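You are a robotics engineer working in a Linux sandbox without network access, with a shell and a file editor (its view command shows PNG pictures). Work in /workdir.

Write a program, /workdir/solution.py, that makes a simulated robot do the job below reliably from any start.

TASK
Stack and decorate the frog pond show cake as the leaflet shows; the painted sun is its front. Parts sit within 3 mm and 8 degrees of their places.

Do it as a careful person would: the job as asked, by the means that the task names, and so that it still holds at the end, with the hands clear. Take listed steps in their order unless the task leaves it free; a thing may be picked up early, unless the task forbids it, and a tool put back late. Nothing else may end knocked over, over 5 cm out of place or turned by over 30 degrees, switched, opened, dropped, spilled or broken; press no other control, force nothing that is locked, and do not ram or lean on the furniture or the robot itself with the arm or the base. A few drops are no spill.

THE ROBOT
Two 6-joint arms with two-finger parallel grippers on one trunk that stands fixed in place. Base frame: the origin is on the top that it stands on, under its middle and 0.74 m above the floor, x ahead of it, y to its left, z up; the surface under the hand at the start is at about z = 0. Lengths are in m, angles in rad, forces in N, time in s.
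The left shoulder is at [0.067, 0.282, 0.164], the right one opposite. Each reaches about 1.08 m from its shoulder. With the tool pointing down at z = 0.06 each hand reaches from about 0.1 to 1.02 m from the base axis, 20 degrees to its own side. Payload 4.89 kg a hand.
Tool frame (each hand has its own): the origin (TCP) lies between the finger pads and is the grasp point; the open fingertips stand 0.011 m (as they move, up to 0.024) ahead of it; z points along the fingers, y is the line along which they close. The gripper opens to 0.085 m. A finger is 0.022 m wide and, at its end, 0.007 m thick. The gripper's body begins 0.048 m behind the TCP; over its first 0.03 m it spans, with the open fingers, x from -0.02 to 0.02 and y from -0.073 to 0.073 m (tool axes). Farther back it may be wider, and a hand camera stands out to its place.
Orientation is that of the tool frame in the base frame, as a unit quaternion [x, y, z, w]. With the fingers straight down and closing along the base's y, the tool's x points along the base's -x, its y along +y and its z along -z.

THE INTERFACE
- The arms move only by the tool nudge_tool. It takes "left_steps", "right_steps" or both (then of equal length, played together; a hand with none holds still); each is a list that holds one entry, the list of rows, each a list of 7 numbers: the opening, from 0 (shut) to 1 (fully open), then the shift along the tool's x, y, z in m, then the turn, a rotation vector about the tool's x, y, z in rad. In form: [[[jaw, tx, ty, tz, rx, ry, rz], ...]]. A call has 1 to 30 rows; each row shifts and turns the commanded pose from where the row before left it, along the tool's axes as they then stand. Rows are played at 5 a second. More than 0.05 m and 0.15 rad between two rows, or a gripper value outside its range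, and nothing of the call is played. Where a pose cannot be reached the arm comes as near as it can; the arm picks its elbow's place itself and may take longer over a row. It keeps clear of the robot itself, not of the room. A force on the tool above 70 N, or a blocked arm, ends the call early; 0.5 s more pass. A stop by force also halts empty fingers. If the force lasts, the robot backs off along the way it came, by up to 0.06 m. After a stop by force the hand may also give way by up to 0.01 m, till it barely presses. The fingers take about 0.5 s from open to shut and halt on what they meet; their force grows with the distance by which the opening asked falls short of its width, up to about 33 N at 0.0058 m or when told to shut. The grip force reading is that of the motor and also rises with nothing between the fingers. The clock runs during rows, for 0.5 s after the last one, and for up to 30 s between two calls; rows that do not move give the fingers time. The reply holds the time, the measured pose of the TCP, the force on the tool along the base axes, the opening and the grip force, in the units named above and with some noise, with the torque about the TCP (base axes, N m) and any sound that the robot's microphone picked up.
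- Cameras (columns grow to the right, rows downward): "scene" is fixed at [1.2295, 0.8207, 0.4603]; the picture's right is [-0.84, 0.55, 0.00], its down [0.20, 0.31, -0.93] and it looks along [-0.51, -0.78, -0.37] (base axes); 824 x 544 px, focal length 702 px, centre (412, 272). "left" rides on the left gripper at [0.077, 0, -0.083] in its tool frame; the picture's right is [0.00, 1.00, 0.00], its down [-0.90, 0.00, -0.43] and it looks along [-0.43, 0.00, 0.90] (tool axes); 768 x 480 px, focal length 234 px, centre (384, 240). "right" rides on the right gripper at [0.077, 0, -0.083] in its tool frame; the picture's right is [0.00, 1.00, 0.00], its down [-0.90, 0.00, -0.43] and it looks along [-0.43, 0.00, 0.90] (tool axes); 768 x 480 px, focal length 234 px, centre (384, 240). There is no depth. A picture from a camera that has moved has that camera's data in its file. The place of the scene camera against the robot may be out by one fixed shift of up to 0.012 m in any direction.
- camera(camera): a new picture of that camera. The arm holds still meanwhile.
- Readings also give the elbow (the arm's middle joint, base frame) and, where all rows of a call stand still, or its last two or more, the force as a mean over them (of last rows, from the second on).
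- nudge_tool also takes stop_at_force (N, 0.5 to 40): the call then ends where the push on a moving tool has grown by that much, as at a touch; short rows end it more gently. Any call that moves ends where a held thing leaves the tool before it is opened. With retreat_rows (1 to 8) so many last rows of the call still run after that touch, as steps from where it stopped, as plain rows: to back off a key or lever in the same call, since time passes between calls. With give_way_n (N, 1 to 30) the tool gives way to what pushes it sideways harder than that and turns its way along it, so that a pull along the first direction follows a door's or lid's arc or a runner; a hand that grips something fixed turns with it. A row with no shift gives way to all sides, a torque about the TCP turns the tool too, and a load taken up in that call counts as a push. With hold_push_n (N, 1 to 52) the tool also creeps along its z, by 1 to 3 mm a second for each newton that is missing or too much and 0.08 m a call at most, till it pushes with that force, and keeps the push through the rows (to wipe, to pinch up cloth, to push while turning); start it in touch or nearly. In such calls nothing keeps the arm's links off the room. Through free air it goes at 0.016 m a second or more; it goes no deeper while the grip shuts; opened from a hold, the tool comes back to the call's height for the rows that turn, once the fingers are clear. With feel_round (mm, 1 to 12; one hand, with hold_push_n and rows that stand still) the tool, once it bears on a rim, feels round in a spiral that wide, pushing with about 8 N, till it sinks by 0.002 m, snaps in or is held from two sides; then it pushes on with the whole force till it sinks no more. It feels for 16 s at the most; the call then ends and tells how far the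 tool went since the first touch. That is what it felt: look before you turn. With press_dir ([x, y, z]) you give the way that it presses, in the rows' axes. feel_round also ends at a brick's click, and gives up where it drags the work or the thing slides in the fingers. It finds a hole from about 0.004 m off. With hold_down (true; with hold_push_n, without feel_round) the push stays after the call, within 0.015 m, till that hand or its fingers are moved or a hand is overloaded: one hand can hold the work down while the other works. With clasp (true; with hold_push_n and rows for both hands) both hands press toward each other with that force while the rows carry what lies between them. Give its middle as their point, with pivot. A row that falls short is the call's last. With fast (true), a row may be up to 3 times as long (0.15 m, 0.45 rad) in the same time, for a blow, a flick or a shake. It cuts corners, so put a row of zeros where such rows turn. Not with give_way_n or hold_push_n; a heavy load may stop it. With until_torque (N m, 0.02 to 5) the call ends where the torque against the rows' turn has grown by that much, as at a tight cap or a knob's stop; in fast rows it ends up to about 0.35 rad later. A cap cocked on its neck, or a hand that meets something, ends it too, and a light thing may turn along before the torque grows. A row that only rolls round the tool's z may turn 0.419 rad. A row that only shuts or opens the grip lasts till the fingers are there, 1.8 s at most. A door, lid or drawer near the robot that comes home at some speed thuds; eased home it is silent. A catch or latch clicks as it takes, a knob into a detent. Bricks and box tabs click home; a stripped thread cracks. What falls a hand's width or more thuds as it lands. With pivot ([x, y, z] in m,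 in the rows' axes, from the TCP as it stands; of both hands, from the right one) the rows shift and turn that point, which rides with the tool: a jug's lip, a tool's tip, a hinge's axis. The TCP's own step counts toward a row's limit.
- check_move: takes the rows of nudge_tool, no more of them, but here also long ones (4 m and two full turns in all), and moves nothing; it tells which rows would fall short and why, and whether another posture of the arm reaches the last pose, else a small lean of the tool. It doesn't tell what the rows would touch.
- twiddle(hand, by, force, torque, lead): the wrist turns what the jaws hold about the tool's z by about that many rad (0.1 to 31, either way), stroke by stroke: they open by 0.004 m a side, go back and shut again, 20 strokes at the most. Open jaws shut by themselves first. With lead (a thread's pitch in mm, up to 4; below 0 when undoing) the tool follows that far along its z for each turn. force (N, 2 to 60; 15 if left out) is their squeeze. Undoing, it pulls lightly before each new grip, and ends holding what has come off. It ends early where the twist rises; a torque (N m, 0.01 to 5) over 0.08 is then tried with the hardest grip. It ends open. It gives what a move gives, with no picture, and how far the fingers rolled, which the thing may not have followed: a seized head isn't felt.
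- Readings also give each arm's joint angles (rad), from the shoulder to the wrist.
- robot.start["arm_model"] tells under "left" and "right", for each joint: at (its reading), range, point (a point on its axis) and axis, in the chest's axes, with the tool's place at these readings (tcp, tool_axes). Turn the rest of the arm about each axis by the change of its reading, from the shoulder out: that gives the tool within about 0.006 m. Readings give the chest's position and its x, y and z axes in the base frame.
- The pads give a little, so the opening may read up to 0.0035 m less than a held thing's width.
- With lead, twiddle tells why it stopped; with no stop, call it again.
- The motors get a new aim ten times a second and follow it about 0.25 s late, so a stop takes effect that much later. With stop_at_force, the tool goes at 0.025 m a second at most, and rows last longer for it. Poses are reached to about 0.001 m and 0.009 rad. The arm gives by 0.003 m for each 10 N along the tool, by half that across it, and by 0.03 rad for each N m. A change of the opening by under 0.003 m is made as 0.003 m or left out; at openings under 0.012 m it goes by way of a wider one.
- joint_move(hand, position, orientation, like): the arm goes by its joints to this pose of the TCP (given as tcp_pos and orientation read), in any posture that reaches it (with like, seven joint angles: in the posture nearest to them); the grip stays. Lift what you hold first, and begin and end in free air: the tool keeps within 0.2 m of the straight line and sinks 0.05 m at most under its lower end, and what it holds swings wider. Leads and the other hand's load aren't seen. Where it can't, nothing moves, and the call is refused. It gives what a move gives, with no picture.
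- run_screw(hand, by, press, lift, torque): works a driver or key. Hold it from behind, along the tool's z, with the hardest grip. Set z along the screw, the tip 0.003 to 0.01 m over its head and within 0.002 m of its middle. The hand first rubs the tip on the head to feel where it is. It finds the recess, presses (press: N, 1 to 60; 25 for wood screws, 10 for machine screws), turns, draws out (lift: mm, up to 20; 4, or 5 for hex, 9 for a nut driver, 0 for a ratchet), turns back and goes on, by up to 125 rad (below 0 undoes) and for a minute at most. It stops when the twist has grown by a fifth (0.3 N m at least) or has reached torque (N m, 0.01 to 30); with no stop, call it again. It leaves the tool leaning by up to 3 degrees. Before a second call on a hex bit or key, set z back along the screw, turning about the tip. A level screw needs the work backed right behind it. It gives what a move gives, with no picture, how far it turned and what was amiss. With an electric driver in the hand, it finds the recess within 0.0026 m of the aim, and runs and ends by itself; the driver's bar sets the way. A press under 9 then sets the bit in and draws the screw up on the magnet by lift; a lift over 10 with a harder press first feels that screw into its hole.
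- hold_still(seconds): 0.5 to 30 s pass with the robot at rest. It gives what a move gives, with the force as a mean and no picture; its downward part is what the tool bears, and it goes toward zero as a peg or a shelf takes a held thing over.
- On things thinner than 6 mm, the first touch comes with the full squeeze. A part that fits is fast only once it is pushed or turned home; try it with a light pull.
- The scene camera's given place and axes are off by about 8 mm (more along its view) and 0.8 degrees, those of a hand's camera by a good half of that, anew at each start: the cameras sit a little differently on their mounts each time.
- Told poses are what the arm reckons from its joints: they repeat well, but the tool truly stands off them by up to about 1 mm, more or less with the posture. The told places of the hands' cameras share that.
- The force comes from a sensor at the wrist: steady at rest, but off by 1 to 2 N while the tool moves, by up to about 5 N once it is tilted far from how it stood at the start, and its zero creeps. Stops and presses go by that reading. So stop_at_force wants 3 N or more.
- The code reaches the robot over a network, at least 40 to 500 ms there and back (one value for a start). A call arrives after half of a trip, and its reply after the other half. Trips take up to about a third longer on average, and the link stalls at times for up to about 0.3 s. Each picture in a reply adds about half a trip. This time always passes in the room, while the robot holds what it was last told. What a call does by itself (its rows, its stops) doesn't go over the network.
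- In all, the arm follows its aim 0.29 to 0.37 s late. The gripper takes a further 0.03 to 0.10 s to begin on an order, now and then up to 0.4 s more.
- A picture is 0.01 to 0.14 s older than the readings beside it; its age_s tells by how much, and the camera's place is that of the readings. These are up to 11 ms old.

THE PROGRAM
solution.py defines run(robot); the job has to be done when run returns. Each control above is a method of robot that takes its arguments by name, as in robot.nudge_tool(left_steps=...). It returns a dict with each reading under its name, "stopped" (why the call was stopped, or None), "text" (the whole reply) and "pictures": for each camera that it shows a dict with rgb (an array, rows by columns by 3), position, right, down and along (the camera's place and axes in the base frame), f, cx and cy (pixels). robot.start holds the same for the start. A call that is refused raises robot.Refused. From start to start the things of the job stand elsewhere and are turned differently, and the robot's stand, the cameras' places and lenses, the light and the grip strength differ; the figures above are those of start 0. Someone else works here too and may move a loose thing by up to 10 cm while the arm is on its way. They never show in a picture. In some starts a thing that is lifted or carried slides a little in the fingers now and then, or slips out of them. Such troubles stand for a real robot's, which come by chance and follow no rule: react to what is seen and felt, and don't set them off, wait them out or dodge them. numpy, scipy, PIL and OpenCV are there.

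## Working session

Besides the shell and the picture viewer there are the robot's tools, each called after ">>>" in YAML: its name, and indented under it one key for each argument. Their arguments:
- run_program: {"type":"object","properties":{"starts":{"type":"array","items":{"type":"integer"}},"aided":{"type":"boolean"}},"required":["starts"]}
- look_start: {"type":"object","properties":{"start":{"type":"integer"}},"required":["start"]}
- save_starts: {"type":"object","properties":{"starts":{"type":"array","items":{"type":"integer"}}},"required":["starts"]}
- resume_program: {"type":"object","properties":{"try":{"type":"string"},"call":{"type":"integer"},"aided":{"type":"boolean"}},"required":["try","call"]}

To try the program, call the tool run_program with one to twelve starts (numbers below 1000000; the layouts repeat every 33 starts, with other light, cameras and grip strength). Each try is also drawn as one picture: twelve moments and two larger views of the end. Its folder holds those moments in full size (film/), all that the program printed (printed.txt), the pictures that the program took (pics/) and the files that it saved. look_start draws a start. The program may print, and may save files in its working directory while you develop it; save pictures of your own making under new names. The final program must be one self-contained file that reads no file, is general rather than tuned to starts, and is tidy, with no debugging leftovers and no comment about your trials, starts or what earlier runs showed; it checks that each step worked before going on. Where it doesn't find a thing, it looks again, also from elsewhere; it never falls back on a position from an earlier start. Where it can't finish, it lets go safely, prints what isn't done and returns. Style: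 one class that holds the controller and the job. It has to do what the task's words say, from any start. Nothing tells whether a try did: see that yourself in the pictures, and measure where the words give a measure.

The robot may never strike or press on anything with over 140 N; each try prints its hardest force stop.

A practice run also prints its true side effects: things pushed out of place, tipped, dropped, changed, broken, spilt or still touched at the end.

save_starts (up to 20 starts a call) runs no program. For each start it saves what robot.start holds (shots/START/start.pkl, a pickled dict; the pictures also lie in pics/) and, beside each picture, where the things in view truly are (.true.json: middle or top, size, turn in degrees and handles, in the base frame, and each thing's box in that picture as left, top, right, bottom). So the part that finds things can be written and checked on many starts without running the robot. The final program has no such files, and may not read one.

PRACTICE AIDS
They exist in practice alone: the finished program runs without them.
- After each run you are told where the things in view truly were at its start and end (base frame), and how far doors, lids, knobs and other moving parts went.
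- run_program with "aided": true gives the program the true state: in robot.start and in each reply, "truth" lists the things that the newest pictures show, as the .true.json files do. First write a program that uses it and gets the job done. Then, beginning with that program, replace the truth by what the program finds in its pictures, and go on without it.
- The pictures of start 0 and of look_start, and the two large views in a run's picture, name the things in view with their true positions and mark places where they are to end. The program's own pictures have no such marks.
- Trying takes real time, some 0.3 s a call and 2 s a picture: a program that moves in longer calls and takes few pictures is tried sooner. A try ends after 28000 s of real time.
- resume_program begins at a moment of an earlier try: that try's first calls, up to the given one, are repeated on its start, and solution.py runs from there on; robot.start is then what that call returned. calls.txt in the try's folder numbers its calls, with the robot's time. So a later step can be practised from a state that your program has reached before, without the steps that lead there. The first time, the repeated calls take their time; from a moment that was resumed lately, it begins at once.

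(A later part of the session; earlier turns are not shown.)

>>> run_program:
  starts: [34,35,36,37,38,39,40,41,42,43,44,45]

```text
start 34: the program ran to its end; ended at 515 s after 193 calls; force stops 0; side effects: none; picture: runs/011_start34/film.png
truly, at the start (base frame, m): show cake base middle [0.651, 0.05, 0.041], turned -5.0 degrees; middle cake tier middle [0.652, -0.385, 0.047], turned 19.0 degrees; small cake tier middle [0.763, -0.159, 0.023], turned 139.0 degrees; cake candle middle [0.673, -0.183, 0.043], turned 88.0 degrees; cake candle middle [0.675, -0.13, 0.043], turned 88.0 degrees; cake candle middle [0.619, -0.181, 0.043], turned 88.0 degrees; cake candle middle [0.621, -0.127, 0.043], turned 88.0 degrees; cake pillar middle [0.468, -0.271, 0.034], turned -59.0 degrees; cake pillar middle [0.75, -0.239, 0.034], turned 156.0 degrees; cake pillar middle [0.544, -0.237, 0.034], turned 176.0 degrees; cake pillar middle [0.396, 0.113, 0.034], turned -129.0 degrees; sugar lily pad middle [0.353, 0.419, 0.014], turned -124.0 degrees; sugar lily pad middle [0.458, 0.234, 0.014], turned -128.0 degrees; sugar lily pad middle [0.775, 0.359, 0.009], turned -176.0 degrees; sugar water lily middle [0.43, 0.461, 0.018], turned 71.0 degrees; sugar water lily middle [0.683, 0.406, 0.01], turned -82.0 degrees
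truly, at the end (base frame, m): show cake base middle [0.651, 0.05, 0.041], turned -5.0 degrees; middle cake tier middle [0.652, -0.385, 0.047], turned 19.0 degrees; small cake tier middle [0.763, -0.159, 0.023], turned 139.0 degrees; cake candle middle [0.673, -0.183, 0.043], turned 88.0 degrees; cake candle middle [0.675, -0.13, 0.043], turned 88.0 degrees; cake candle middle [0.619, -0.181, 0.043], turned 88.0 degrees; cake candle middle [0.621, -0.127, 0.043], turned 88.0 degrees; cake pillar middle [0.621, 0.024, 0.098], turned -63.0 degrees; cake pillar middle [0.677, 0.019, 0.098], turned 153.0 degrees; cake pillar middle [0.626, 0.08, 0.098], turned 172.0 degrees; cake pillar middle [0.681, 0.075, 0.098], turned -133.0 degrees; sugar lily pad middle [0.669, -0.026, 0.078], turned -100.0 degrees; sugar lily pad middle [0.585, 0.01, 0.078], turned -148.0 degrees; sugar lily pad middle [0.775, 0.359, 0.009], turned -176.0 degrees; sugar water lily middle [0.43, 0.461, 0.018], turned 71.0 degrees; sugar water lily middle [0.683, 0.406, 0.01], turned -82.0 degrees
setback: no lily pad can be found and gripped
setback: no lily pad can be found and gripped
setback: no lily pad can be found and gripped
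setback: no lily pad can be found and gripped
setback: no lily pad can be found and gripped
setback: no lily pad can be found and gripped
setback: no lily pad can be found and gripped
setback: no lily pad can be found and gripped
setback: no lily pad can be found and gripped
setback: no lily pad can be found and gripped
setback: no lily pad can be found and gripped
setback: no lily pad can be found and gripped
^^^^^^^^^^^^^^^^^^^^^^^^^^^^^^^^^^^^^^^^^^^^^^^^^^
  File "solution.py", line 1986, in f
    if s.b.reading['time'] > 2100 or len(SETBACKS) > 11: raise RuntimeError('practice cap')
                                                         ^^^^^^^^^^^^^^^^^^^^^^^^^^^^^^^^^^
RuntimeError: practice cap

start 35: the program ran to its end; ended at 2102 s after 958 calls; force stops 0; side effects: show candle2 is still touched; picture: runs/011_start35/film.png
truly, at the start (base frame, m): show cake base middle [0.778, 0.042, 0.041], turned 93.0 degrees; middle cake tier middle [0.733, -0.343, 0.047], turned 95.0 degrees; small cake tier middle [0.899, -0.262, 0.023], turned 149.0 degrees; cake candle middle [0.876, -0.187, 0.043], turned 90.0 degrees; cake candle middle [0.876, -0.133, 0.043], turned 90.0 degrees; cake candle middle [0.822, -0.187, 0.043], turned 90.0 degrees; cake candle middle [0.822, -0.133, 0.043], turned 90.0 degrees; cake pillar middle [0.62, -0.164, 0.034], turned -163.0 degrees; cake pillar middle [0.57, -0.179, 0.034], turned 147.0 degrees; cake pillar middle [0.622, -0.123, 0.034], turned 163.0 degrees; cake pillar middle [0.636, 0.224, 0.034], turned 177.0 degrees; sugar lily pad middle [0.701, 0.166, 0.014], turned -114.0 degrees; sugar lily pad middle [0.987, 0.345, 0.014], turned -35.0 degrees; sugar lily pad middle [0.972,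 0.419, 0.014], turned -90.0 degrees; sugar water lily middle [0.95, -0.031, 0.018], turned 160.0 degrees; sugar water lily middle [0.716, 0.471, 0.018], turned 154.0 degrees
truly, at the end (base frame, m): show cake base middle [0.778, 0.043, 0.041], turned 93.0 degrees; middle cake tier middle [0.772, 0.043, 0.175], turned -169.0 degrees; small cake tier middle [0.771, 0.04, 0.213], turned 152.0 degrees; cake candle middle [0.731, 0.033, 0.206], turned 57.0 degrees; cake candle middle [0.776, 0.092, 0.25], turned 106.0 degrees; cake candle middle [0.778, 0.001, 0.206], turned 10.0 degrees; cake candle middle [0.824, -0.081, 0.006], turned 133.0 degrees; cake pillar middle [0.747, 0.069, 0.099], turned -162.0 degrees; cake pillar middle [0.752, 0.014, 0.098], turned 141.0 degrees; cake pillar middle [0.807, 0.014, 0.099], turned 168.0 degrees; cake pillar middle [0.803, 0.074, 0.099], turned 175.0 degrees; sugar lily pad middle [0.775, 0.12, 0.078], turned -113.0 degrees; sugar lily pad middle [0.85, 0.071, 0.078], turned -31.0 degrees; sugar lily pad middle [0.826, -0.016, 0.078], turned -147.0 degrees; sugar water lily middle [0.782, -0.034, 0.082], turned 180.0 degrees; sugar water lily middle [0.852, 0.023, 0.082], turned 157.0 degrees
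setback: the part bears too early
setback: the part bears too early
setback: the part bears too early
setback: the hole was not found
setback: the part bears too early
setback: the part bears too early
setback: the hole was not found
setback: the part bears too early
setback: the hole was not found

                   ~~~~~~~~~~~~~~~~~^^^^^^^^^^^^^
  File "solution.py", line 1986, in f
    if s.b.reading['time'] > 2100 or len(SETBACKS) > 11: raise RuntimeError('practice cap')
                                                         ^^^^^^^^^^^^^^^^^^^^^^^^^^^^^^^^^^
RuntimeError: practice cap

start 36: the program ran to its end; ended at 2100 s after 1056 calls; force stops 0; side effects: show frog1 is still touched; picture: runs/011_start36/film.png
truly, at the start (base frame, m): show cake base middle [0.783, 0.048, 0.041], turned 90.0 degrees; middle cake tier middle [0.597, -0.306, 0.047], turned -159.0 degrees; small cake tier middle [0.756, -0.286, 0.023], turned -160.0 degrees; cake candle middle [0.853, -0.181, 0.043], turned 86.0 degrees; cake candle middle [0.857, -0.127, 0.043], turned 86.0 degrees; cake candle middle [0.799, -0.177, 0.043], turned 86.0 degrees; cake candle middle [0.803, -0.123, 0.043], turned 86.0 degrees; cake pillar middle [0.906, -0.259, 0.034], turned -68.0 degrees; cake pillar middle [0.632, 0.096, 0.034], turned 12.0 degrees; cake pillar middle [0.978, -0.044, 0.034], turned -36.0 degrees; cake pillar middle [0.689, -0.257, 0.01], turned 1.0 degrees; sugar lily pad middle [0.595, 0.407, 0.014], turned -147.0 degrees; sugar lily pad middle [0.727, 0.479, 0.014], turned -149.0 degrees; sugar lily pad middle [0.853, 0.493, 0.014], turned 72.0 degrees; sugar water lily middle [0.88, 0.41, 0.023], turned 171.0 degrees; sugar water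 lily middle [0.65, 0.253, 0.018], turned 161.0 degrees
truly, at the end (base frame, m): show cake base middle [0.783, 0.048, 0.041], turned 90.0 degrees; middle cake tier middle [0.783, 0.048, 0.171], turned 179.0 degrees; small cake tier middle [0.783, 0.048, 0.209], turned -161.0 degrees; cake candle middle [0.853, -0.181, 0.043], turned 86.0 degrees; cake candle middle [0.857, -0.127, 0.043], turned 86.0 degrees; cake candle middle [0.799, -0.177, 0.043], turned 86.0 degrees; cake candle middle [0.803, -0.123, 0.043], turned 86.0 degrees; cake pillar middle [0.756, 0.076, 0.098], turned -67.0 degrees; cake pillar middle [0.811, 0.076, 0.098], turned 12.0 degrees; cake pillar middle [0.811, 0.019, 0.098], turned -38.0 degrees; sugar lily pad middle [0.857, 0.072, 0.078], turned -178.0 degrees; sugar lily pad middle [0.783, 0.125, 0.078], turned -120.0 degrees; sugar lily pad middle [0.829, -0.015, 0.078], turned -48.0 degrees; sugar water lily middle [0.856, 0.024, 0.082], turned -104.0 degrees; sugar water lily middle [0.783, -0.029, 0.082], turned 41.0 degrees; sugar water lily middle [0.829, 0.11, 0.082], turned -140.0 degrees
setback: a part has been moved
setback: the hole was not found
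setback: the hole was not found
setback: the hole was not found
setback: a part has been moved
setback: the hole was not found
setback: the hole was not found
^^^^^^^^^^^^^^^^^^^^^^^^^^^^^^^^^^^^^^^^^^^^^^^^^^
  File "solution.py", line 1986, in f
    if s.b.reading['time'] > 2100 or len(SETBACKS) > 11: raise RuntimeError('practice cap')
                                                         ^^^^^^^^^^^^^^^^^^^^^^^^^^^^^^^^^^
RuntimeError: practice cap

start 37: the program ran to its end; ended at 861 s after 263 calls; force stops 0; side effects: none; picture: runs/011_start37/film.png
truly, at the start (base frame, m): show cake base middle [0.785, 0.055, 0.041], turned 90.0 degrees; middle cake tier middle [0.896, -0.366, 0.047], turned -111.0 degrees; small cake tier middle [0.958, -0.063, 0.023], turned 113.0 degrees; cake candle middle [0.868, -0.168, 0.043], turned 96.0 degrees; cake candle middle [0.863, -0.114, 0.043], turned 96.0 degrees; cake candle middle [0.815, -0.173, 0.043], turned 96.0 degrees; cake candle middle [0.809, -0.119, 0.043], turned 96.0 degrees; cake pillar middle [0.781, -0.267, 0.034], turned 150.0 degrees; cake pillar middle [0.857, -0.256, 0.034], turned -70.0 degrees; cake pillar middle [0.627, 0.185, 0.034], turned 38.0 degrees; cake pillar middle [0.961, -0.156, 0.034], turned -45.0 degrees; sugar lily pad middle [0.96, 0.239, 0.014], turned 91.0 degrees; sugar lily pad middle [0.694, 0.206, 0.014], turned 81.0 degrees; sugar lily pad middle [0.782, 0.463, 0.014], turned 90.0 degrees; sugar water lily middle [0.962, 0.095, 0.018], turned -180.0 degrees; sugar water lily middle [0.971, 0.385, 0.018], turned -101.0 degrees
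truly, at the end (base frame, m): show cake base middle [0.785, 0.055, 0.041], turned 90.0 degrees; middle cake tier middle [0.896, -0.366, 0.047], turned -111.0 degrees; small cake tier middle [0.958, -0.063, 0.023], turned 113.0 degrees; cake candle middle [0.868, -0.168, 0.043], turned 96.0 degrees; cake candle middle [0.863, -0.114, 0.043], turned 96.0 degrees; cake candle middle [0.815, -0.173, 0.043], turned 96.0 degrees; cake candle middle [0.809, -0.119, 0.043], turned 96.0 degrees; cake pillar middle [0.757, 0.027, 0.098], turned 150.0 degrees; cake pillar middle [0.757, 0.083, 0.098], turned -70.0 degrees; cake pillar middle [0.813, 0.083, 0.098], turned 37.0 degrees; cake pillar middle [0.813, 0.026, 0.098], turned -46.0 degrees; sugar lily pad middle [0.831, -0.008, 0.078], turned 45.0 degrees; sugar lily pad middle [0.858, 0.078, 0.078], turned 171.0 degrees; sugar lily pad middle [0.785, 0.131, 0.078], turned 91.0 degrees; sugar water lily middle [0.915, 0.026, 0.018], turned 107.0 degrees; sugar water lily middle [0.83, 0.117, 0.082], turned 140.0 degrees
setback: the water lily is not where it was
setback: no water lily can be found and gripped
setback: no water lily can be found and gripped
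setback: no water lily can be found and gripped
setback: no water lily can be found and gripped
setback: no water lily can be found and gripped
setback: no water lily can be found and gripped
setback: no water lily can be found and gripped
setback: no water lily can be found and gripped
setback: no water lily can be found and gripped
setback: no water lily can be found and gripped
setback: no water lily can be found and gripped
^^^^^^^^^^^^^^^^^^^^^^^^^^^^^^^^^^^^^^^^^^^^^^^^^^
  File "solution.py", line 1986, in f
    if s.b.reading['time'] > 2100 or len(SETBACKS) > 11: raise RuntimeError('practice cap')
                                                         ^^^^^^^^^^^^^^^^^^^^^^^^^^^^^^^^^^
RuntimeError: practice cap

start 38: the program ran to its end; ended at 2100 s after 1161 calls; force stops 0; side effects: show candle4 is still touched; picture: runs/011_start38/film.png
truly, at the start (base frame, m): show cake base middle [0.785, 0.055, 0.041], turned 90.0 degrees; middle cake tier middle [0.723, -0.366, 0.047], turned -128.0 degrees; small cake tier middle [0.935, -0.274, 0.023], turned -82.0 degrees; cake candle middle [0.842, -0.172, 0.043], turned 90.0 degrees; cake candle middle [0.842, -0.118, 0.043], turned 90.0 degrees; cake candle middle [0.788, -0.172, 0.043], turned 90.0 degrees; cake candle middle [0.788, -0.118, 0.043], turned 90.0 degrees; cake pillar middle [0.931, -0.207, 0.034], turned 101.0 degrees; cake pillar middle [0.953, -0.037, 0.034], turned 14.0 degrees; cake pillar middle [0.595, 0.054, 0.034], turned -42.0 degrees; cake pillar middle [0.519, -0.14, 0.034], turned 84.0 degrees; sugar lily pad middle [0.812, 0.475, 0.014], turned -13.0 degrees; sugar lily pad middle [0.622, 0.151, 0.014], turned 47.0 degrees; sugar lily pad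 middle [0.607, 0.437, 0.014], turned -176.0 degrees; sugar water lily middle [0.639, 0.28, 0.018], turned 165.0 degrees; sugar water lily middle [0.981, 0.196, 0.018], turned -45.0 degrees
truly, at the end (base frame, m): show cake base middle [0.785, 0.054, 0.041], turned 90.0 degrees; middle cake tier middle [0.785, 0.053, 0.171], turned -90.0 degrees; small cake tier middle [0.785, 0.052, 0.209], turned -92.0 degrees; cake candle middle [0.745, 0.053, 0.204], turned 91.0 degrees; cake candle middle [0.842, -0.117, 0.043], turned 90.0 degrees; cake candle middle [0.785, 0.012, 0.204], turned 135.0 degrees; cake candle middle [0.789, 0.09, 0.217], turned 78.0 degrees; cake pillar middle [0.813, 0.026, 0.098], turned 103.0 degrees; cake pillar middle [0.813, 0.082, 0.098], turned 14.0 degrees; cake pillar middle [0.757, 0.082, 0.098], turned -43.0 degrees; cake pillar middle [0.757, 0.026, 0.098], turned 84.0 degrees; sugar lily pad middle [0.83, -0.009, 0.078], turned -134.0 degrees; sugar lily pad middle [0.858, 0.078, 0.078], turned 48.0 degrees; sugar lily pad middle [0.785, 0.132, 0.078], turned 79.0 degrees; sugar water lily middle [0.831, 0.117, 0.082], turned -104.0 degrees; sugar water lily middle [0.858, 0.031, 0.082], turned 110.0 degrees
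setback: the lily pad was missed
setback: the hole was not found
setback: the hole was not found
setback: the hole was not found
setback: the hole was not found
setback: the hole was not found
^^^^^^^^^^^^^^^^^^^^^^^^^^^^^^^^^^^^^^^^^^^^^^^^^^
  File "solution.py", line 1986, in f
    if s.b.reading['time'] > 2100 or len(SETBACKS) > 11: raise RuntimeError('practice cap')
                                                         ^^^^^^^^^^^^^^^^^^^^^^^^^^^^^^^^^^
RuntimeError: practice cap

start 39: the program ran to its end; ended at 2101 s after 828 calls; force stops 0; side effects: none; picture: runs/011_start39/film.png
truly, at the start (base frame, m): show cake base middle [0.781, 0.056, 0.041], turned 93.0 degrees; middle cake tier middle [0.603, -0.342, 0.047], turned 91.0 degrees; small cake tier middle [0.81, -0.3, 0.023], turned 93.0 degrees; cake candle middle [0.826, -0.187, 0.043], turned 90.0 degrees; cake candle middle [0.826, -0.133, 0.043], turned 90.0 degrees; cake candle middle [0.772, -0.187, 0.043], turned 90.0 degrees; cake candle middle [0.772, -0.133, 0.043], turned 90.0 degrees; cake pillar middle [0.927, -0.204, 0.034], turned -131.0 degrees; cake pillar middle [0.939, -0.095, 0.034], turned 90.0 degrees; cake pillar middle [0.742, -0.251, 0.034], turned -86.0 degrees; cake pillar middle [0.554, 0.039, 0.034], turned 160.0 degrees; sugar lily pad middle [0.855, 0.434, 0.014], turned -173.0 degrees; sugar lily pad middle [0.947, 0.245, 0.014], turned -39.0 degrees; sugar lily pad middle [0.708, 0.462, 0.014], turned 147.0 degrees; sugar water lily middle [0.597, 0.29, 0.018], turned -82.0 degrees; sugar water lily middle [0.899, 0.491, 0.018], turned 64.0 degrees
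truly, at the end (base frame, m): show cake base middle [0.781, 0.056, 0.041], turned 93.0 degrees; middle cake tier middle [0.781, 0.058, 0.171], turned -177.0 degrees; small cake tier middle [0.782, 0.058, 0.209], turned 96.0 degrees; cake candle middle [0.741, 0.055, 0.204], turned 63.0 degrees; cake candle middle [0.822, 0.06, 0.204], turned 79.0 degrees; cake candle middle [0.784, 0.017, 0.204], turned 138.0 degrees; cake candle middle [0.779, 0.097, 0.204], turned -27.0 degrees; cake pillar middle [0.81, 0.03, 0.098], turned -128.0 degrees; cake pillar middle [0.807, 0.086, 0.098], turned 93.0 degrees; cake pillar middle [0.751, 0.083, 0.098], turned 164.0 degrees; sugar lily pad middle [0.776, 0.133, 0.078], turned 105.0 degrees; sugar lily pad middle [0.852, 0.084, 0.078], turned -36.0 degrees; sugar lily pad middle [0.83, -0.003, 0.078], turned -165.0 degrees; sugar water lily middle [0.785, -0.021, 0.082], turned -4.0 degrees; sugar water lily middle [0.855, 0.037, 0.082], turned 68.0 degrees; sugar water lily middle [0.822, 0.121, 0.082], turned 113.0 degrees
setback: the lily pad is not where it was
setback: the lily pad is not where it was
setback: the candle is not where it was
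setback: no candle can be found and gripped

                   ~~~~~~~~~~~~~~~~~^^^^^^^^^^^^^
  File "solution.py", line 1986, in f
    if s.b.reading['time'] > 2100 or len(SETBACKS) > 11: raise RuntimeError('practice cap')
                                                         ^^^^^^^^^^^^^^^^^^^^^^^^^^^^^^^^^^
RuntimeError: practice cap

start 40: the program ran to its end; ended at 568 s after 180 calls; force stops 0; side effects: none; picture: runs/011_start40/film.png
truly, at the start (base frame, m): show cake base middle [0.585, 0.055, 0.041], turned 90.0 degrees; middle cake tier middle [0.435, -0.286, 0.047], turned -52.0 degrees; small cake tier middle [0.749, -0.381, 0.023], turned 111.0 degrees; cake candle middle [0.723, -0.187, 0.043], turned 88.0 degrees; cake candle middle [0.725, -0.133, 0.043], turned 88.0 degrees; cake candle middle [0.669, -0.185, 0.043], turned 88.0 degrees; cake candle middle [0.671, -0.131, 0.043], turned 88.0 degrees; cake pillar middle [0.41, 0.142, 0.034], turned 16.0 degrees; cake pillar middle [0.772, -0.065, 0.034], turned -106.0 degrees; cake pillar middle [0.779, -0.283, 0.034], turned -108.0 degrees; cake pillar middle [0.436, -0.083, 0.034], turned -104.0 degrees; sugar lily pad middle [0.778, 0.297, 0.014], turned 11.0 degrees; sugar lily pad middle [0.593, 0.48, 0.014], turned 155.0 degrees; sugar lily pad middle [0.747, 0.369, 0.014], turned -33.0 degrees; sugar water lily middle [0.661, 0.464, 0.018], turned -30.0 degrees; sugar water lily middle [0.741, 0.013, 0.018], turned 171.0 degrees
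truly, at the end (base frame, m): show cake base middle [0.585, 0.055, 0.041], turned 90.0 degrees; middle cake tier middle [0.435, -0.286, 0.047], turned -52.0 degrees; small cake tier middle [0.749, -0.381, 0.023], turned 111.0 degrees; cake candle middle [0.723, -0.187, 0.043], turned 88.0 degrees; cake candle middle [0.725, -0.133, 0.043], turned 88.0 degrees; cake candle middle [0.669, -0.185, 0.043], turned 88.0 degrees; cake candle middle [0.671, -0.131, 0.043], turned 88.0 degrees; cake pillar middle [0.557, 0.083, 0.098], turned 16.0 degrees; cake pillar middle [0.613, 0.083, 0.098], turned -106.0 degrees; cake pillar middle [0.613, 0.027, 0.098], turned -108.0 degrees; cake pillar middle [0.557, 0.027, 0.098], turned -104.0 degrees; sugar lily pad middle [0.659, 0.079, 0.078], turned 57.0 degrees; sugar lily pad middle [0.63, -0.008, 0.078], turned 154.0 degrees; sugar lily pad middle [0.747, 0.369, 0.014], turned -33.0 degrees; sugar water lily middle [0.661, 0.464, 0.018], turned -30.0 degrees; sugar water lily middle [0.741, 0.013, 0.018], turned 171.0 degrees
setback: no lily pad can be found and gripped
setback: no lily pad can be found and gripped
setback: no lily pad can be found and gripped
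setback: no lily pad can be found and gripped
setback: no lily pad can be found and gripped
setback: no lily pad can be found and gripped
setback: no lily pad can be found and gripped
setback: no lily pad can be found and gripped
setback: no lily pad can be found and gripped
setback: no lily pad can be found and gripped
setback: no lily pad can be found and gripped
setback: no lily pad can be found and gripped
^^^^^^^^^^^^^^^^^^^^^^^^^^^^^^^^^^^^^^^^^^^^^^^^^^
  File "solution.py", line 1986, in f
    if s.b.reading['time'] > 2100 or len(SETBACKS) > 11: raise RuntimeError('practice cap')
                                                         ^^^^^^^^^^^^^^^^^^^^^^^^^^^^^^^^^^
RuntimeError: practice cap

start 41: the program ran to its end; ended at 2060 s after 1058 calls; force stops 0; side effects: none; picture: runs/011_start41/film.png
truly, at the start (base frame, m): show cake base middle [0.825, 0.012, 0.041], turned 179.0 degrees; middle cake tier middle [0.684, -0.412, 0.047], turned 48.0 degrees; small cake tier middle [0.95, -0.385, 0.023], turned -13.0 degrees; cake candle middle [0.836, -0.25, 0.043], turned 87.0 degrees; cake candle middle [0.839, -0.196, 0.043], turned 87.0 degrees; cake candle middle [0.782, -0.247, 0.043], turned 87.0 degrees; cake candle middle [0.785, -0.193, 0.043], turned 87.0 degrees; cake pillar middle [0.97, -0.225, 0.034], turned 126.0 degrees; cake pillar middle [0.63, -0.033, 0.034], turned -178.0 degrees; cake pillar middle [0.812, -0.311, 0.034], turned 151.0 degrees; cake pillar middle [0.953, -0.148, 0.034], turned -155.0 degrees; sugar lily pad middle [0.682, 0.376, 0.014], turned 80.0 degrees; sugar lily pad middle [0.857, 0.449, 0.014], turned 56.0 degrees; sugar lily pad middle [0.568, 0.333, 0.014], turned 39.0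 degrees; sugar water lily middle [0.863, 0.393, 0.018], turned 137.0 degrees; sugar water lily middle [0.714, 0.456, 0.018], turned 176.0 degrees
truly, at the end (base frame, m): show cake base middle [0.825, 0.012, 0.041], turned 179.0 degrees; middle cake tier middle [0.824, 0.012, 0.171], turned 90.0 degrees; small cake tier middle [0.825, 0.012, 0.209], turned 37.0 degrees; cake candle middle [0.784, 0.011, 0.204], turned 57.0 degrees; cake candle middle [0.835, -0.252, 0.043], turned 91.0 degrees; cake candle middle [0.824, 0.052, 0.204], turned 31.0 degrees; cake pillar middle [0.853, -0.017, 0.098], turned 124.0 degrees; cake pillar middle [0.797, 0.04, 0.098], turned 166.0 degrees; cake pillar middle [0.797, -0.016, 0.098], turned 150.0 degrees; cake pillar middle [0.853, 0.04, 0.098], turned -153.0 degrees; sugar lily pad middle [0.749, 0.014, 0.078], turned 34.0 degrees; sugar lily pad middle [0.889, 0.056, 0.078], turned 40.0 degrees; sugar lily pad middle [0.803, 0.085, 0.078], turned 67.0 degrees; sugar water lily middle [0.764, 0.059, 0.082], turned 75.0 degrees; sugar water lily middle [0.903, 0.011, 0.082], turned 148.0 degrees; sugar water lily middle [0.85, 0.085, 0.082], turned 60.0 degrees
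setback: the part has turned in the hand
giving up: the candle can not be placed
not done: 1 x candle

start 42: the program ran to its end; ended at 2101 s after 1049 calls; force stops 0; side effects: show candle2 is still touched; picture: runs/011_start42/film.png
truly, at the start (base frame, m): show cake base middle [0.781, 0.041, 0.041], turned 86.0 degrees; middle cake tier middle [0.757, -0.349, 0.047], turned 79.0 degrees; small cake tier middle [0.619, -0.278, 0.023], turned -4.0 degrees; cake candle middle [0.911, -0.192, 0.043], turned 92.0 degrees; cake candle middle [0.909, -0.138, 0.043], turned 92.0 degrees; cake candle middle [0.857, -0.194, 0.043], turned 92.0 degrees; cake candle middle [0.855, -0.14, 0.043], turned 92.0 degrees; cake pillar middle [0.863, -0.306, 0.034], turned -96.0 degrees; cake pillar middle [0.91, -0.328, 0.034], turned 140.0 degrees; cake pillar middle [0.683, -0.13, 0.034], turned 86.0 degrees; cake pillar middle [0.983, -0.059, 0.034], turned -119.0 degrees; sugar lily pad middle [0.628, 0.232, 0.014], turned 166.0 degrees; sugar lily pad middle [0.89, 0.451, 0.014], turned 14.0 degrees; sugar lily pad middle [0.969, 0.152, 0.014], turned -40.0 degrees; sugar water lily middle [0.666, 0.146, 0.009], turned 122.0 degrees; sugar water lily middle [0.928, 0.301, 0.025], turned 123.0 degrees
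truly, at the end (base frame, m): show cake base middle [0.779, 0.04, 0.041], turned 86.0 degrees; middle cake tier middle [0.779, 0.039, 0.171], turned 177.0 degrees; small cake tier middle [0.78, 0.039, 0.209], turned 113.0 degrees; cake candle middle [0.739, 0.041, 0.204], turned 89.0 degrees; cake candle middle [0.908, -0.198, 0.056], turned 91.0 degrees; cake candle middle [0.777, -0.001, 0.204], turned 119.0 degrees; cake candle middle [0.819, 0.037, 0.204], turned 44.0 degrees; cake pillar middle [0.806, 0.011, 0.098], turned -99.0 degrees; cake pillar middle [0.749, 0.014, 0.098], turned 135.0 degrees; cake pillar middle [0.753, 0.07, 0.098], turned 83.0 degrees; cake pillar middle [0.808, 0.066, 0.098], turned -124.0 degrees; sugar lily pad middle [0.854, 0.06, 0.078], turned 148.0 degrees; sugar lily pad middle [0.821, -0.025, 0.078], turned -110.0 degrees; sugar lily pad middle [0.784, 0.118, 0.078], turned -148.0 degrees; sugar water lily middle [0.774, -0.037, 0.082], turned 57.0 degrees; sugar water lily middle [0.851, 0.012, 0.082], turned 132.0 degrees
setback: the part has turned in the hand
setback: the part has turned in the hand
setback: the water lily is not where it was
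setback: the candle can not be placed with this grip
setback: the candle can not be placed with this grip
setback: the candle can not be placed with this grip
^^^^^^^^^^^^^^^^^^^^^^^^^^^^^^^^^^^^^^^^^^^^^^^^^^
  File "solution.py", line 1986, in f
    if s.b.reading['time'] > 2100 or len(SETBACKS) > 11: raise RuntimeError('practice cap')
                                                         ^^^^^^^^^^^^^^^^^^^^^^^^^^^^^^^^^^
RuntimeError: practice cap

start 43: the program ran to its end; ended at 1796 s after 895 calls; force stops 0; side effects: none; picture: runs/011_start43/film.png
truly, at the start (base frame, m): show cake base middle [0.775, 0.032, 0.041], turned 92.0 degrees; middle cake tier middle [0.618, -0.456, 0.047], turned 45.0 degrees; small cake tier middle [0.986, -0.235, 0.023], turned 163.0 degrees; cake candle middle [0.876, -0.237, 0.043], turned 90.0 degrees; cake candle middle [0.876, -0.183, 0.043], turned 90.0 degrees; cake candle middle [0.822, -0.237, 0.043], turned 90.0 degrees; cake candle middle [0.822, -0.183, 0.043], turned 90.0 degrees; cake pillar middle [0.636, -0.143, 0.034], turned 146.0 degrees; cake pillar middle [0.648, -0.214, 0.034], turned 48.0 degrees; cake pillar middle [0.944, -0.136, 0.034], turned -162.0 degrees; cake pillar middle [0.55, -0.289, 0.034], turned 52.0 degrees; sugar lily pad middle [0.888, 0.452, 0.014], turned -148.0 degrees; sugar lily pad middle [0.945, 0.287, 0.009], turned 66.0 degrees; sugar lily pad middle [0.953, 0.431, 0.014], turned -173.0 degrees; sugar water lily middle [0.612, 0.041, 0.018], turned -169.0 degrees; sugar water lily middle [0.637, 0.28, 0.018], turned 67.0 degrees
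truly, at the end (base frame, m): show cake base middle [0.775, 0.032, 0.041], turned 92.0 degrees; middle cake tier middle [0.774, 0.033, 0.171], turned -178.0 degrees; small cake tier middle [0.774, 0.033, 0.209], turned 165.0 degrees; cake candle middle [0.734, 0.032, 0.204], turned 47.0 degrees; cake candle middle [0.813, 0.034, 0.204], turned 47.0 degrees; cake candle middle [0.874, -0.234, 0.043], turned 104.0 degrees; cake pillar middle [0.804, 0.005, 0.098], turned 150.0 degrees; cake pillar middle [0.746, 0.059, 0.098], turned 50.0 degrees; cake pillar middle [0.802, 0.061, 0.098], turned -161.0 degrees; cake pillar middle [0.747, 0.003, 0.098], turned 53.0 degrees; sugar lily pad middle [0.822, -0.029, 0.078], turned 92.0 degrees; sugar lily pad middle [0.773, 0.108, 0.078], turned -61.0 degrees; sugar lily pad middle [0.848, 0.058, 0.078], turned 160.0 degrees; sugar water lily middle [0.777, -0.045, 0.082], turned 89.0 degrees; sugar water lily middle [0.849, 0.01, 0.082], turned -158.0 degrees; sugar water lily middle [0.818, 0.096, 0.082], turned -51.0 degrees
setback: the place for the middle tier does not show
setback: the right hand was stopped: stopped in row 5 (right hand): the arm was blocked (upper arm on something outside); the commanded pose is now the measured one
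setback: the right hand was stopped: stopped in row 5 (right hand): the arm was blocked (upper arm on something outside); the commanded pose is now the measured one
setback: the right hand was stopped: stopped in row 5 (right hand): the arm was blocked (upper arm on something outside); the commanded pose is now the measured one
setback: there is no grip on the candle
giving up: the candle can not be placed
not done: 1 x candle

start 44: the program ran to its end; ended at 1202 s after 403 calls; force stops 0; side effects: none; picture: runs/011_start44/film.png
truly, at the start (base frame, m): show cake base middle [0.778, 0.057, 0.041], turned 16.0 degrees; middle cake tier middle [0.717, -0.356, 0.047], turned -80.0 degrees; small cake tier middle [0.914, -0.235, 0.023], turned 62.0 degrees; cake candle middle [0.815, -0.189, 0.043], turned 89.0 degrees; cake candle middle [0.816, -0.135, 0.043], turned 89.0 degrees; cake candle middle [0.761, -0.188, 0.043], turned 89.0 degrees; cake candle middle [0.762, -0.134, 0.043], turned 89.0 degrees; cake pillar middle [0.598, 0.093, 0.034], turned 54.0 degrees; cake pillar middle [0.818, -0.261, 0.034], turned -10.0 degrees; cake pillar middle [0.895, -0.164, 0.034], turned 157.0 degrees; cake pillar middle [0.559, -0.207, 0.034], turned 94.0 degrees; sugar lily pad middle [0.589, 0.262, 0.014], turned 82.0 degrees; sugar lily pad middle [0.522, 0.379, 0.014], turned 13.0 degrees; sugar lily pad middle [0.584, 0.148, 0.014], turned 41.0 degrees; sugar water lily middle [0.678, 0.463, 0.018], turned -17.0 degrees; sugar water lily middle [0.79, 0.471, 0.018], turned -33.0 degrees
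truly, at the end (base frame, m): show cake base middle [0.778, 0.057, 0.041], turned 16.0 degrees; middle cake tier middle [0.717, -0.356, 0.047], turned -80.0 degrees; small cake tier middle [0.914, -0.235, 0.023], turned 62.0 degrees; cake candle middle [0.815, -0.189, 0.043], turned 89.0 degrees; cake candle middle [0.816, -0.135, 0.043], turned 89.0 degrees; cake candle middle [0.761, -0.188, 0.043], turned 89.0 degrees; cake candle middle [0.762, -0.134, 0.043], turned 89.0 degrees; cake pillar middle [0.797, 0.092, 0.098], turned 56.0 degrees; cake pillar middle [0.759, 0.022, 0.098], turned -8.0 degrees; cake pillar middle [0.812, 0.037, 0.098], turned 157.0 degrees; cake pillar middle [0.743, 0.077, 0.098], turned 95.0 degrees; sugar lily pad middle [0.589, 0.262, 0.014], turned 82.0 degrees; sugar lily pad middle [0.522, 0.379, 0.014], turned 13.0 degrees; sugar lily pad middle [0.628, -0.03, 0.014], turned -11.0 degrees; sugar water lily middle [0.678, 0.463, 0.018], turned -17.0 degrees; sugar water lily middle [0.79, 0.471, 0.018], turned -33.0 degrees
setback: the lily pad is not where it was
giving up: the lily pad can not be placed
not done: 1 x middle tier
not done: 1 x small tier
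not done: 3 x bulrush
not done: 4 x candle
not done: 3 x water lily
not done: 3 x lily pad
not done: 1 x frog

start 45: the program ran to its end; ended at 1236 s after 607 calls; force stops 0; side effects: none; picture: runs/011_start45/film.png
truly, at the start (base frame, m): show cake base middle [0.733, 0.057, 0.041], turned 90.0 degrees; middle cake tier middle [0.726, -0.322, 0.047], turned -13.0 degrees; small cake tier middle [0.944, -0.071, 0.023], turned 4.0 degrees; cake candle middle [0.852, -0.206, 0.043], turned 85.0 degrees; cake candle middle [0.856, -0.152, 0.043], turned 85.0 degrees; cake candle middle [0.798, -0.201, 0.043], turned 85.0 degrees; cake candle middle [0.802, -0.147, 0.043], turned 85.0 degrees; cake pillar middle [0.831, -0.392, 0.034], turned 173.0 degrees; cake pillar middle [0.927, -0.289, 0.034], turned -94.0 degrees; cake pillar middle [0.577, -0.071, 0.034], turned -102.0 degrees; cake pillar middle [0.613, -0.175, 0.034], turned 129.0 degrees; sugar lily pad middle [0.844, 0.459, 0.014], turned -168.0 degrees; sugar lily pad middle [0.91, 0.297, 0.014], turned -177.0 degrees; sugar lily pad middle [0.564, 0.328, 0.014], turned -82.0 degrees; sugar water lily middle [0.928, 0.413, 0.018], turned -110.0 degrees; sugar water lily middle [0.704, 0.471, 0.018], turned 180.0 degrees
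truly, at the end (base frame, m): show cake base middle [0.733, 0.057, 0.041], turned 90.0 degrees; middle cake tier middle [0.734, 0.057, 0.171], turned -1.0 degrees; small cake tier middle [0.734, 0.057, 0.209], turned 0.0 degrees; cake candle middle [0.694, 0.058, 0.204], turned 84.0 degrees; cake candle middle [0.735, 0.097, 0.204], turned 128.0 degrees; cake candle middle [0.734, 0.017, 0.204], turned 173.0 degrees; cake candle middle [0.774, 0.056, 0.204], turned 39.0 degrees; cake pillar middle [0.705, 0.029, 0.098], turned 174.0 degrees; cake pillar middle [0.762, 0.029, 0.098], turned -94.0 degrees; cake pillar middle [0.762, 0.085, 0.098], turned -103.0 degrees; cake pillar middle [0.706, 0.085, 0.098], turned 129.0 degrees; sugar lily pad middle [0.733, 0.134, 0.078], turned -169.0 degrees; sugar lily pad middle [0.807, 0.081, 0.078], turned 159.0 degrees; sugar lily pad middle [0.779, -0.005, 0.078], turned -22.0 degrees; sugar water lily middle [0.779, 0.119, 0.082], turned 177.0 degrees; sugar water lily middle [0.734, -0.02, 0.082], turned 14.0 degrees
setback: the frog is not where it was
```

```bash
cd /workdir/dev; cat ../runs/011_start45/notes.txt | cut -c1-150
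```

```text
FORGET 38 pic16 water lily [706.9 478.    1.4] 0.54
FORGET 42 pic18 water lily [934.5 411.9   0.8] 0.49
SEARCH 42 pic18 missing [] t 99
CHOOSE right pillar [ 830.5 -391.1    1.4] 1.3 cost 0.44 cake cpu 25
  refit True pillar pic19 [ 831.8 -392.     0. ] 0.0 0.94
  refit True pillar pic20 [ 831.8 -392.1    0. ] 0.0 0.92
PICK 42-52 pic20 right pillar [ 831.8 -392.1    0. ] 0.0 sc 0.92 lean 15 spin 90 gap 19.6 Fz -0.8
  grip pic21 [-0.4 -0.2  1.5] [ 0. -0.  0.] sc 0.97
  aim True [-0.  0. -0.]
  in [ 0.2  0.3 -1.6] F [0.2 0.1 1.5] calls 6
  conf True pic22 0.98 [ 0. -0.  0.] cake t 144
CHOOSE right pillar [ 927.  -288.4    0.5] 0.8 cost 0.16 cake cpu 30
  refit True pillar pic23 [ 927.  -289.3    0. ] 0.0 0.93
  refit True pillar pic24 [ 927.1 -289.2    0. ] 0.0 0.93
PICK 63-71 pic24 right pillar [ 927.1 -289.2    0. ] 0.0 sc 0.93 lean 0 spin 90 gap 20.1 Fz -0.1
  grip pic25 [ 0.  -0.8  0.4] [ 0.1 -0.  -0. ] sc 0.93
  aim True [ 0.2 -0.1  0.1]
  in [ 0.   0.1 -0.3] F [-0.3 -0.3  3.4] calls 6
  conf True pic26 0.95 [0. 0. 0.] cake t 178
CHOOSE right pillar [ 612.5 -175.7    0.8] 1.2 cost 0.0 cake cpu 33
  refit True pillar pic27 [ 613.4 -175.3    0. ] 0.0 0.96
  refit True pillar pic28 [ 613.5 -175.4    0. ] 0.0 0.94
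PICK 82-90 pic28 right pillar [ 613.5 -175.4    0. ] 0.0 sc 0.94 lean 0 spin 90 gap 20.7 Fz -0.3
  grip pic29 [-0.   0.3  1.3] [-0.2 -0.  -0. ] sc 0.9
  aim True [-0.3  0.2 -0.1]
  in [-0.1  0.2 -0.8] F [-0.2 -0.1  2.2] calls 5
  conf True pic30 0.91 [ 0. -0.  0.] cake t 210
CHOOSE right pillar [577.2 -70.7   1.3] 0.4 cost 0.18 cake cpu 37
  refit True pillar pic31 [577.1 -71.2   0. ] 0.0 0.93
  refit True pillar pic32 [577.1 -70.9   0. ] 0.0 0.9
PICK 100-109 pic32 right pillar [577.1 -70.9   0. ] 0.0 sc 0.9 lean 15 spin 90 gap 19.2 Fz -0.1
  grip pic33 [ 0.2 -0.5  0.7] [ 0.  0. -0.] sc 0.93
  aim True [ 0.1 -0.4  0.1]
  call 118 STOP stopped in row 4 (right hand): the force on the tool changed by as much as was asked; the commanded pose now lies on the row's line, a
  in [ 0.4 -0.1 -0.8] F [-0.8  0.8  7. ] calls 7
  conf True pic34 0.95 [0. 0. 0.] cake t 246
CHOOSE left lily pad [912.4 297.5  -0.7] 3.4 cost 1.49 cake cpu 47
  refit True lily pad pic35 [910.8 296.3   0. ] 0.0 0.91
  refit True lily pad pic36 [910.9 296.2   0. ] 0.0 0.91
PICK 121-133 pic36 left lily pad [910.9 296.2   0. ] 0.0 sc 0.91 lean 15 spin 90 gap 30.4 Fz -0.3
  grip pic37 [-0.1 -0.2 -0.5] [-0. -0.  0.] sc 0.94
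  aim True [-0.1  0.4 -0.2]
  in [-0.5 -0.5  2.4] F [ 0.6 -0.4  0.5] calls 6
  conf True pic38 0.95 [0. 0. 0.] cake t 308
CHOOSE left lily pad [561.9 325.4   1.4] 6.6 cost 0.96 cake cpu 73
  refit True lily pad pic39 [564.2 328.    0. ] 0.0 0.91
  refit True lily pad pic40 [564.3 328.    0. ] 0.0 0.9
PICK 144-152 pic40 left lily pad [564.3 328.    0. ] 0.0 sc 0.9 lean 0 spin 90 gap 29.9 Fz -0.4
  grip pic41 [ 0.  -0.2  0.1] [-0.  0.  0.] sc 0.95
  aim True [-0.4  0.7  0.2]
  in [0.4 0.1 0.1] F [-0.3 -0.2  4. ] calls 6
  conf True pic42 0.95 [-0.  0.  0.] cake t 370
CHOOSE left lily pad [846.8 461.9   0.6] 6.9 cost 1.47 cake cpu 102
  refit True lily pad pic43 [845.  459.4   0. ] 0.0 0.9
  refit True lily pad pic44 [845.2 459.5   0. ] 0.0 0.89
PICK 163-174 pic44 left lily pad [845.2 459.5   0. ] 0.0 sc 0.89 lean 15 spin 90 gap 30.4 Fz -1.1
  grip pic45 [ 0.2 -0.5 -0.7] [0. 0. 0.] sc 0.95
  aim True [ 0.8  0.1 -0.1]
  in [-0.4  0.2  3.5] F [ 1.1 -1.2 -0.2] calls 6
  conf True pic46 0.96 [0. 0. 0.] cake t 429
CHOOSE left water lily [898.1  32.2  -0.7] 6.4 cost 2.27 cake cpu 125
  refit True water lily pic47 [894.5  32.4   0. ] 0.0 0.76
  refit True water lily pic48 [894.7  32.2   0. ] 0.0 0.73
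PICK 185-196 pic48 left water lily [894.7  32.2   0. ] 0.0 sc 0.73 lean 15 spin 90 gap 28.1 Fz -0.9
  grip pic49 [-0.2  0.5 -0.7] [-0.2 -0.   0.1] sc 0.65
  aim True [-0.5 -0.5  0.1]
  in [-0.7 -0.3  0.4] F [ 0.  -0.7  4.2] calls 6
  conf True pic51 0.65 [-0.  0.  0.] cake t 491
CHOOSE left water lily [931.2 414.2   0.8] 6.9 cost 1.9 cake cpu 154
  refit True water lily pic52 [927.8 412.7   0. ] 0.0 0.8
  refit True water lily pic53 [928.  412.5   0. ] 0.0 0.76
PICK 209-220 pic53 left water lily [928.  412.5   0. ] 0.0 sc 0.76 lean 15 spin 90 gap 27.5 Fz -0.1
  grip pic54 [-0.3  1.3 -1.2] [-0.1  0.   0. ] sc 0.7
  aim True [ 0.2 -0.2  0.1]
  in [0.1 0.4 4. ] F [ 1.  -1.4  0.5] calls 6
  conf True pic55 0.66 [0. 0. 0.] cake t 548
CHOOSE left water lily [702.6 473.7   1.5] 7.8 cost 1.65 cake cpu 173
  refit True water lily pic56 [704.9 471.1   0. ] 0.0 0.77
  refit True water lily pic57 [704.8 470.8   0. ] 0.0 0.76
PICK 231-239 pic57 left water lily [704.8 470.8   0. ] 0.0 sc 0.76 lean 0 spin 90 gap 28.1 Fz -0.2
  grip pic58 [0.  0.3 1.6] [ 0. -0. -0.] sc 0.79
  aim True [-0.3 -0.8 -0.1]
  in [ 0.5 -0.  -1.2] F [-0.2 -0.   5.8] calls 7
  conf True pic59 0.68 [-0.  0.  0.] cake t 604
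CHOOSE left bulrush [662.4 252.9   8.6] 0.5 cost 0.06 cake cpu 186
  refit True bulrush pic60 [662.6 252.4   8.9] 0.0 0.8
  refit True bulrush pic61 [662.5 252.5   8.9] 0.0 0.83
PICK 251-261 pic61 left bulrush [662.5 252.5   8.9] 0.0 sc 0.83 lean 0 spin 90 gap 12.4 Fz -0.1
  grip pic62 [0.  0.3 0.9] [-0.  0.  0.] sc 0.77
  aim True [ 0.4  0.4 -0. ]
  call 270 STOP stopped in row 4 (left hand): the force on the tool changed by as much as was asked; the commanded pose now lies on the row's line, as
  in [ 0.2  0.2 -1. ] F [-0.7 -0.5  7.6] calls 7
  conf True pic63 0.81 [ 0. -0.  0.] cake t 641
CHOOSE left bulrush [662.6 316.    8.3] 1.3 cost 0.02 cake cpu 190
  refit True bulrush pic64 [662.5 314.4   8.9] 0.0 0.81
  refit True bulrush pic65 [662.5 314.5   8.9] 0.0 0.83
PICK 273-281 pic65 left bulrush [662.5 314.5   8.9] 0.0 sc 0.83 lean 0 spin 90 gap 12.4 Fz 0.0
  grip pic66 [-0.   0.1 -0.3] [ 0. -0. -0.] sc 0.78
  aim True [-0.1 -0.5  0. ]
  in [-0.1 -0.2  0. ] F [ 0.1 -0.4  4. ] calls 6
  conf True pic67 0.82 [-0. -0.  0.] cake t 674
CHOOSE left bulrush [654.7 374.1  10.5] 6.2 cost 0.08 cake cpu 195
  refit True bulrush pic68 [662.9 376.6   8.9] 0.0 0.83
  refit True bulrush pic69 [662.8 376.7   8.9] 0.0 0.82
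PICK 292-303 pic69 left bulrush [662.8 376.7   8.9] 0.0 sc 0.82 lean 0 spin 90 gap 12.4 Fz 0.1
  grip pic70 [ 0.  -0.1  2.8] [-0. -0.  0.] sc 0.82
  aim True [-0.1  1.   0. ]
  call 312 STOP stopped in row 5 (left hand): the force on the tool changed by as much as was asked; the commanded pose now lies on the row's line, as
  in [ 0.4  0.1 -0.9] F [-0.6 -0.3  6.2] calls 7
  conf True pic71 0.82 [-0. -0.  0.] cake t 718
CHOOSE right middle tier [ 726.7 -322.6    0.7] 0.8 cost 0.13 cake cpu 199
  refit True middle tier pic72 [ 726.3 -322.6    0.1] 0.0 0.97
  refit True middle tier pic73 [ 726.3 -322.6    0. ] 0.0 0.97
PICK 315-324 pic73 right middle tier [ 726.3 -322.6    0. ] 0.0 sc 0.97 lean 0 spin 45 gap 12.1 Fz -1.9
  aim True [-0.4 -0.2 -0.1]
  grip pic75 [-0.  -0.3  1.8] [0.1 0.  0. ] sc 0.93
  in [ 0.2  0.3 -1.5] F [-0.2  0.1  3.7] calls 7
  conf True pic76 0.96 [ 0.  0. -0.] cake t 760
CHOOSE right small tier [942.5 -71.7  -2.2] 2.5 cost 0.56 cake cpu 203
  refit True small tier pic77 [944.1 -71.6   0. ] 0.0 0.95
  refit True small tier pic78 [943.9 -71.8   0. ] 0.0 0.94
PICK 338-346 pic78 right small tier [943.9 -71.8   0. ] 0.0 sc 0.94 lean 30 spin 150 gap 54.1 Fz -0.2
  grip pic79 [0.3 0.2 0.5] [-0.1 -0.   0. ] sc 0.97
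  aim True [ 0.3 -0.2 -0. ]
  in [-0.1  0.9  0.1] F [-0.1  0.2  2.9] calls 6
  conf True pic80 0.71 [ 0.  0. -0.] cake t 796
CHOOSE left frog [881.6 238.4  11.8] 4.3 cost 0.66 cake cpu 210
FORGET 360 pic81 frog [881.6 238.4  11.8] 0.8
FORGET 360 pic81 frog [881.6 238.4  11.8] 0.8
PRINT setback: the frog is not where it was
SEARCH 365 pic83 missing [] t 814
CHOOSE left frog [895.2 235.5  18.9] 89.8 cost 12.98 TABLE cpu 214
  refit True frog pic84 [894.9 236.1  18.9] 91.3 0.9
  refit True frog pic85 [895.2 236.   19.3] 93.7 0.9
PICK 365-373 pic85 left frog [895.2 236.   19.3] 93.7 sc 0.9 lean 105 spin 44 gap 34.3 Fz -0.4
  aim True [0. 0. 0.]
CHOOSE left frog [853.2 457.3  15.5] 75.0 cost 1.15 cake cpu 216
  refit True frog pic87 [875.4 458.9  18.4] 87.1 0.89
  refit True frog pic88 [875.9 460.7  11.8] 85.7 0.9
PICK 379-390 pic88 left frog [875.9 460.7  11.8] 85.7 sc 0.9 lean 30 spin -11 gap 34.3 Fz -1.3
  grip pic89 [0.2 0.3 0.3] [0.3 0.  0.7] sc 0.9
  aim True [-0.1  1.5 -0. ]
  call 398 STOP stopped in row 4 (left hand): the force on the tool changed by as much as was asked; the commanded pose now lies on the row's line, as
  call 404 STOP stopped in row 4 (left hand): the force on the tool changed by as much as was asked; the commanded pose now lies on the row's line, as
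  call 410 STOP stopped in row 4 (left hand): the force on the tool changed by as much as was asked; the commanded pose now lies on the row's line, as
  call 416 STOP stopped in row 4 (left hand): the force on the tool changed by as much as was asked; the commanded pose now lies on the row's line, as
  call 427 STOP stopped in row 4 (left hand): the force on the tool changed by as much as was asked; the commanded pose now lies on the row's line, as
  call 433 STOP stopped in row 5 (left hand): the force on the tool changed by as much as was asked; the commanded pose now lies on the row's line, as
  grip pic90 [-0.2 -0.  -0.3] [ 0.1 -0.   0.2] sc 0.9
  in [ 3.9 -1.3  3.5] F [ 1.4 -1.3  0.7] calls 48
  conf True pic93 0.92 [-0.3 -0.1  0.2] cake t 950
CHOOSE left frog [733.7  57.5 220.1] 0.0 cost 0.39 cake cpu 221
  refit True frog pic94 [734.2  57.9 219.9] 0.0 0.98
  refit True frog pic95 [734.2  57.8 219.9] 0.0 0.97
PICK 447-456 pic95 left frog [734.2  57.8 219.9] 0.0 sc 0.97 lean 0 spin 15 gap 33.7 Fz 0.2
  grip pic96 [-0.  -0.3 -0.5] [-0.  -0.  -1.4] sc 0.96
  aim True [-0.  -0.3 -0. ]
  in [ 0.5 -0.9  0.5] F [ 0.5 -0.3  3.3] calls 6
  conf True pic97 0.96 [-0.5 -0.1  0.4] cake t 990
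CHOOSE right candle [ 852.8 -205.8   11.4] 0.9 cost 0.24 cake cpu 228
  refit True candle pic98 [ 853.8 -205.1    8.5] 0.0 0.66
  refit True candle pic99 [ 853.6 -205.8    8.5] 0.0 0.63
PICK 467-479 pic99 right candle [ 853.6 -205.8    8.5] 0.0 sc 0.63 lean 0 spin 90 gap 10.0 Fz 0.4
  grip pic100 [ 0.   0.  -0.6] [-0.  0. -0.] sc 0.69
  aim True [ 0.4 -0.4  0. ]
  call 487 STOP stopped in row 4 (right hand): the force on the tool changed by as much as was asked; the commanded pose now lies on the row's line, a
  grip pic101 [-0.  -0.2 -1.1] [ 0. -0.  0.] sc 0.67
  in [2.  0.4 0.1] F [ 0.1 -0.4  4.6] calls 13
  conf True pic102 0.58 [-0. -0. -0.] cake t 1045
CHOOSE right candle [ 797.7 -199.8   11.2] 1.9 cost 0.27 cake cpu 233
  refit True candle pic103 [ 800.  -200.4    8.5] 0.0 0.67
  refit True candle pic104 [ 799.8 -201.     8.5] 0.0 0.64
PICK 497-505 pic104 right candle [ 799.8 -201.     8.5] 0.0 sc 0.64 lean 0 spin 90 gap 10.0 Fz 0.3
  grip pic105 [0.  0.1 1.2] [ 0.  0. -0.] sc 0.67
  aim True [-0.1  0.1  0. ]
  call 513 STOP stopped in row 5 (right hand): the force on the tool changed by as much as was asked; the commanded pose now lies on the row's line, a
  call 519 STOP stopped in row 4 (right hand): the force on the tool changed by as much as was asked; the commanded pose now lies on the row's line, a
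  grip pic106 [-0.  -0.1 -1. ] [-0.  0.  0.] sc 0.63
  in [ 0.4  1.6 -1.5] F [-0.2 -0.7  6.4] calls 20
  conf True pic107 0.56 [-0.  0. -0.] cake t 1101
CHOOSE right candle [ 857.3 -152.5   11.5] 0.8 cost 1.76 cake cpu 240
  refit True candle pic108 [ 858.8 -150.8    8.5] 0.0 0.64
  refit True candle pic109 [ 858.9 -150.5    8.5] 0.0 0.65
PICK 530-541 pic109 right candle [ 858.9 -150.5    8.5] 0.0 sc 0.65 lean 15 spin 90 gap 10.0 Fz 0.8
  grip pic110 [-0.   0.1 -0.2] [-0.  0.  0.] sc 0.68
  aim True [0.1 0.  0. ]
  call 549 STOP stopped in row 4 (right hand): the force on the tool changed by as much as was asked; the commanded pose now lies on the row's line, a
  call 555 STOP stopped in row 4 (right hand): the force on the tool changed by as much as was asked; the commanded pose now lies on the row's line, a
  call 562 STOP stopped in row 4 (right hand): the force on the tool changed by as much as was asked; the commanded pose now lies on the row's line, a
  grip pic111 [0. 0. 0.] [0. 0. 0.] sc 0.68
  in [ 0.8  1.4 -0.3] F [-0.4  0.1  8.4] calls 20
  conf True pic114 0.63 [-0.3 -0.8  2.5] cake t 1171
CHOOSE right candle [ 802.7 -147.6   11.7] 0.2 cost 1.89 cake cpu 252
  refit True candle pic115 [ 805.  -146.8    8.5] 0.0 0.63
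  refit True candle pic116 [ 805.1 -146.6    8.5] 0.0 0.64
PICK 570-578 pic116 right candle [ 805.1 -146.6    8.5] 0.0 sc 0.64 lean 15 spin 90 gap 10.0 Fz 0.9
  grip pic117 [-0.4 -0.1 -1.6] [ 0.  0. -0.] sc 0.67
  aim False [0. 0. 0.]
  aim False [0. 0. 0.]
  aim True [ 0.5 -1.3 -0. ]
  grip pic120 [-0.1  0.1 -0.4] [-0.  0.  0.] sc 0.69
  grip pic121 [0. 0. 0.] [0. 0. 0.] sc 0.69
  in [ 1.8 -0.4  1.6] F [ 0.3 -0.1  5.6] calls 12
  conf True pic124 0.66 [ 0.  0. -0.] cake t 1231
cpu 259 sim 1236.2 calls 607 pics 126
```

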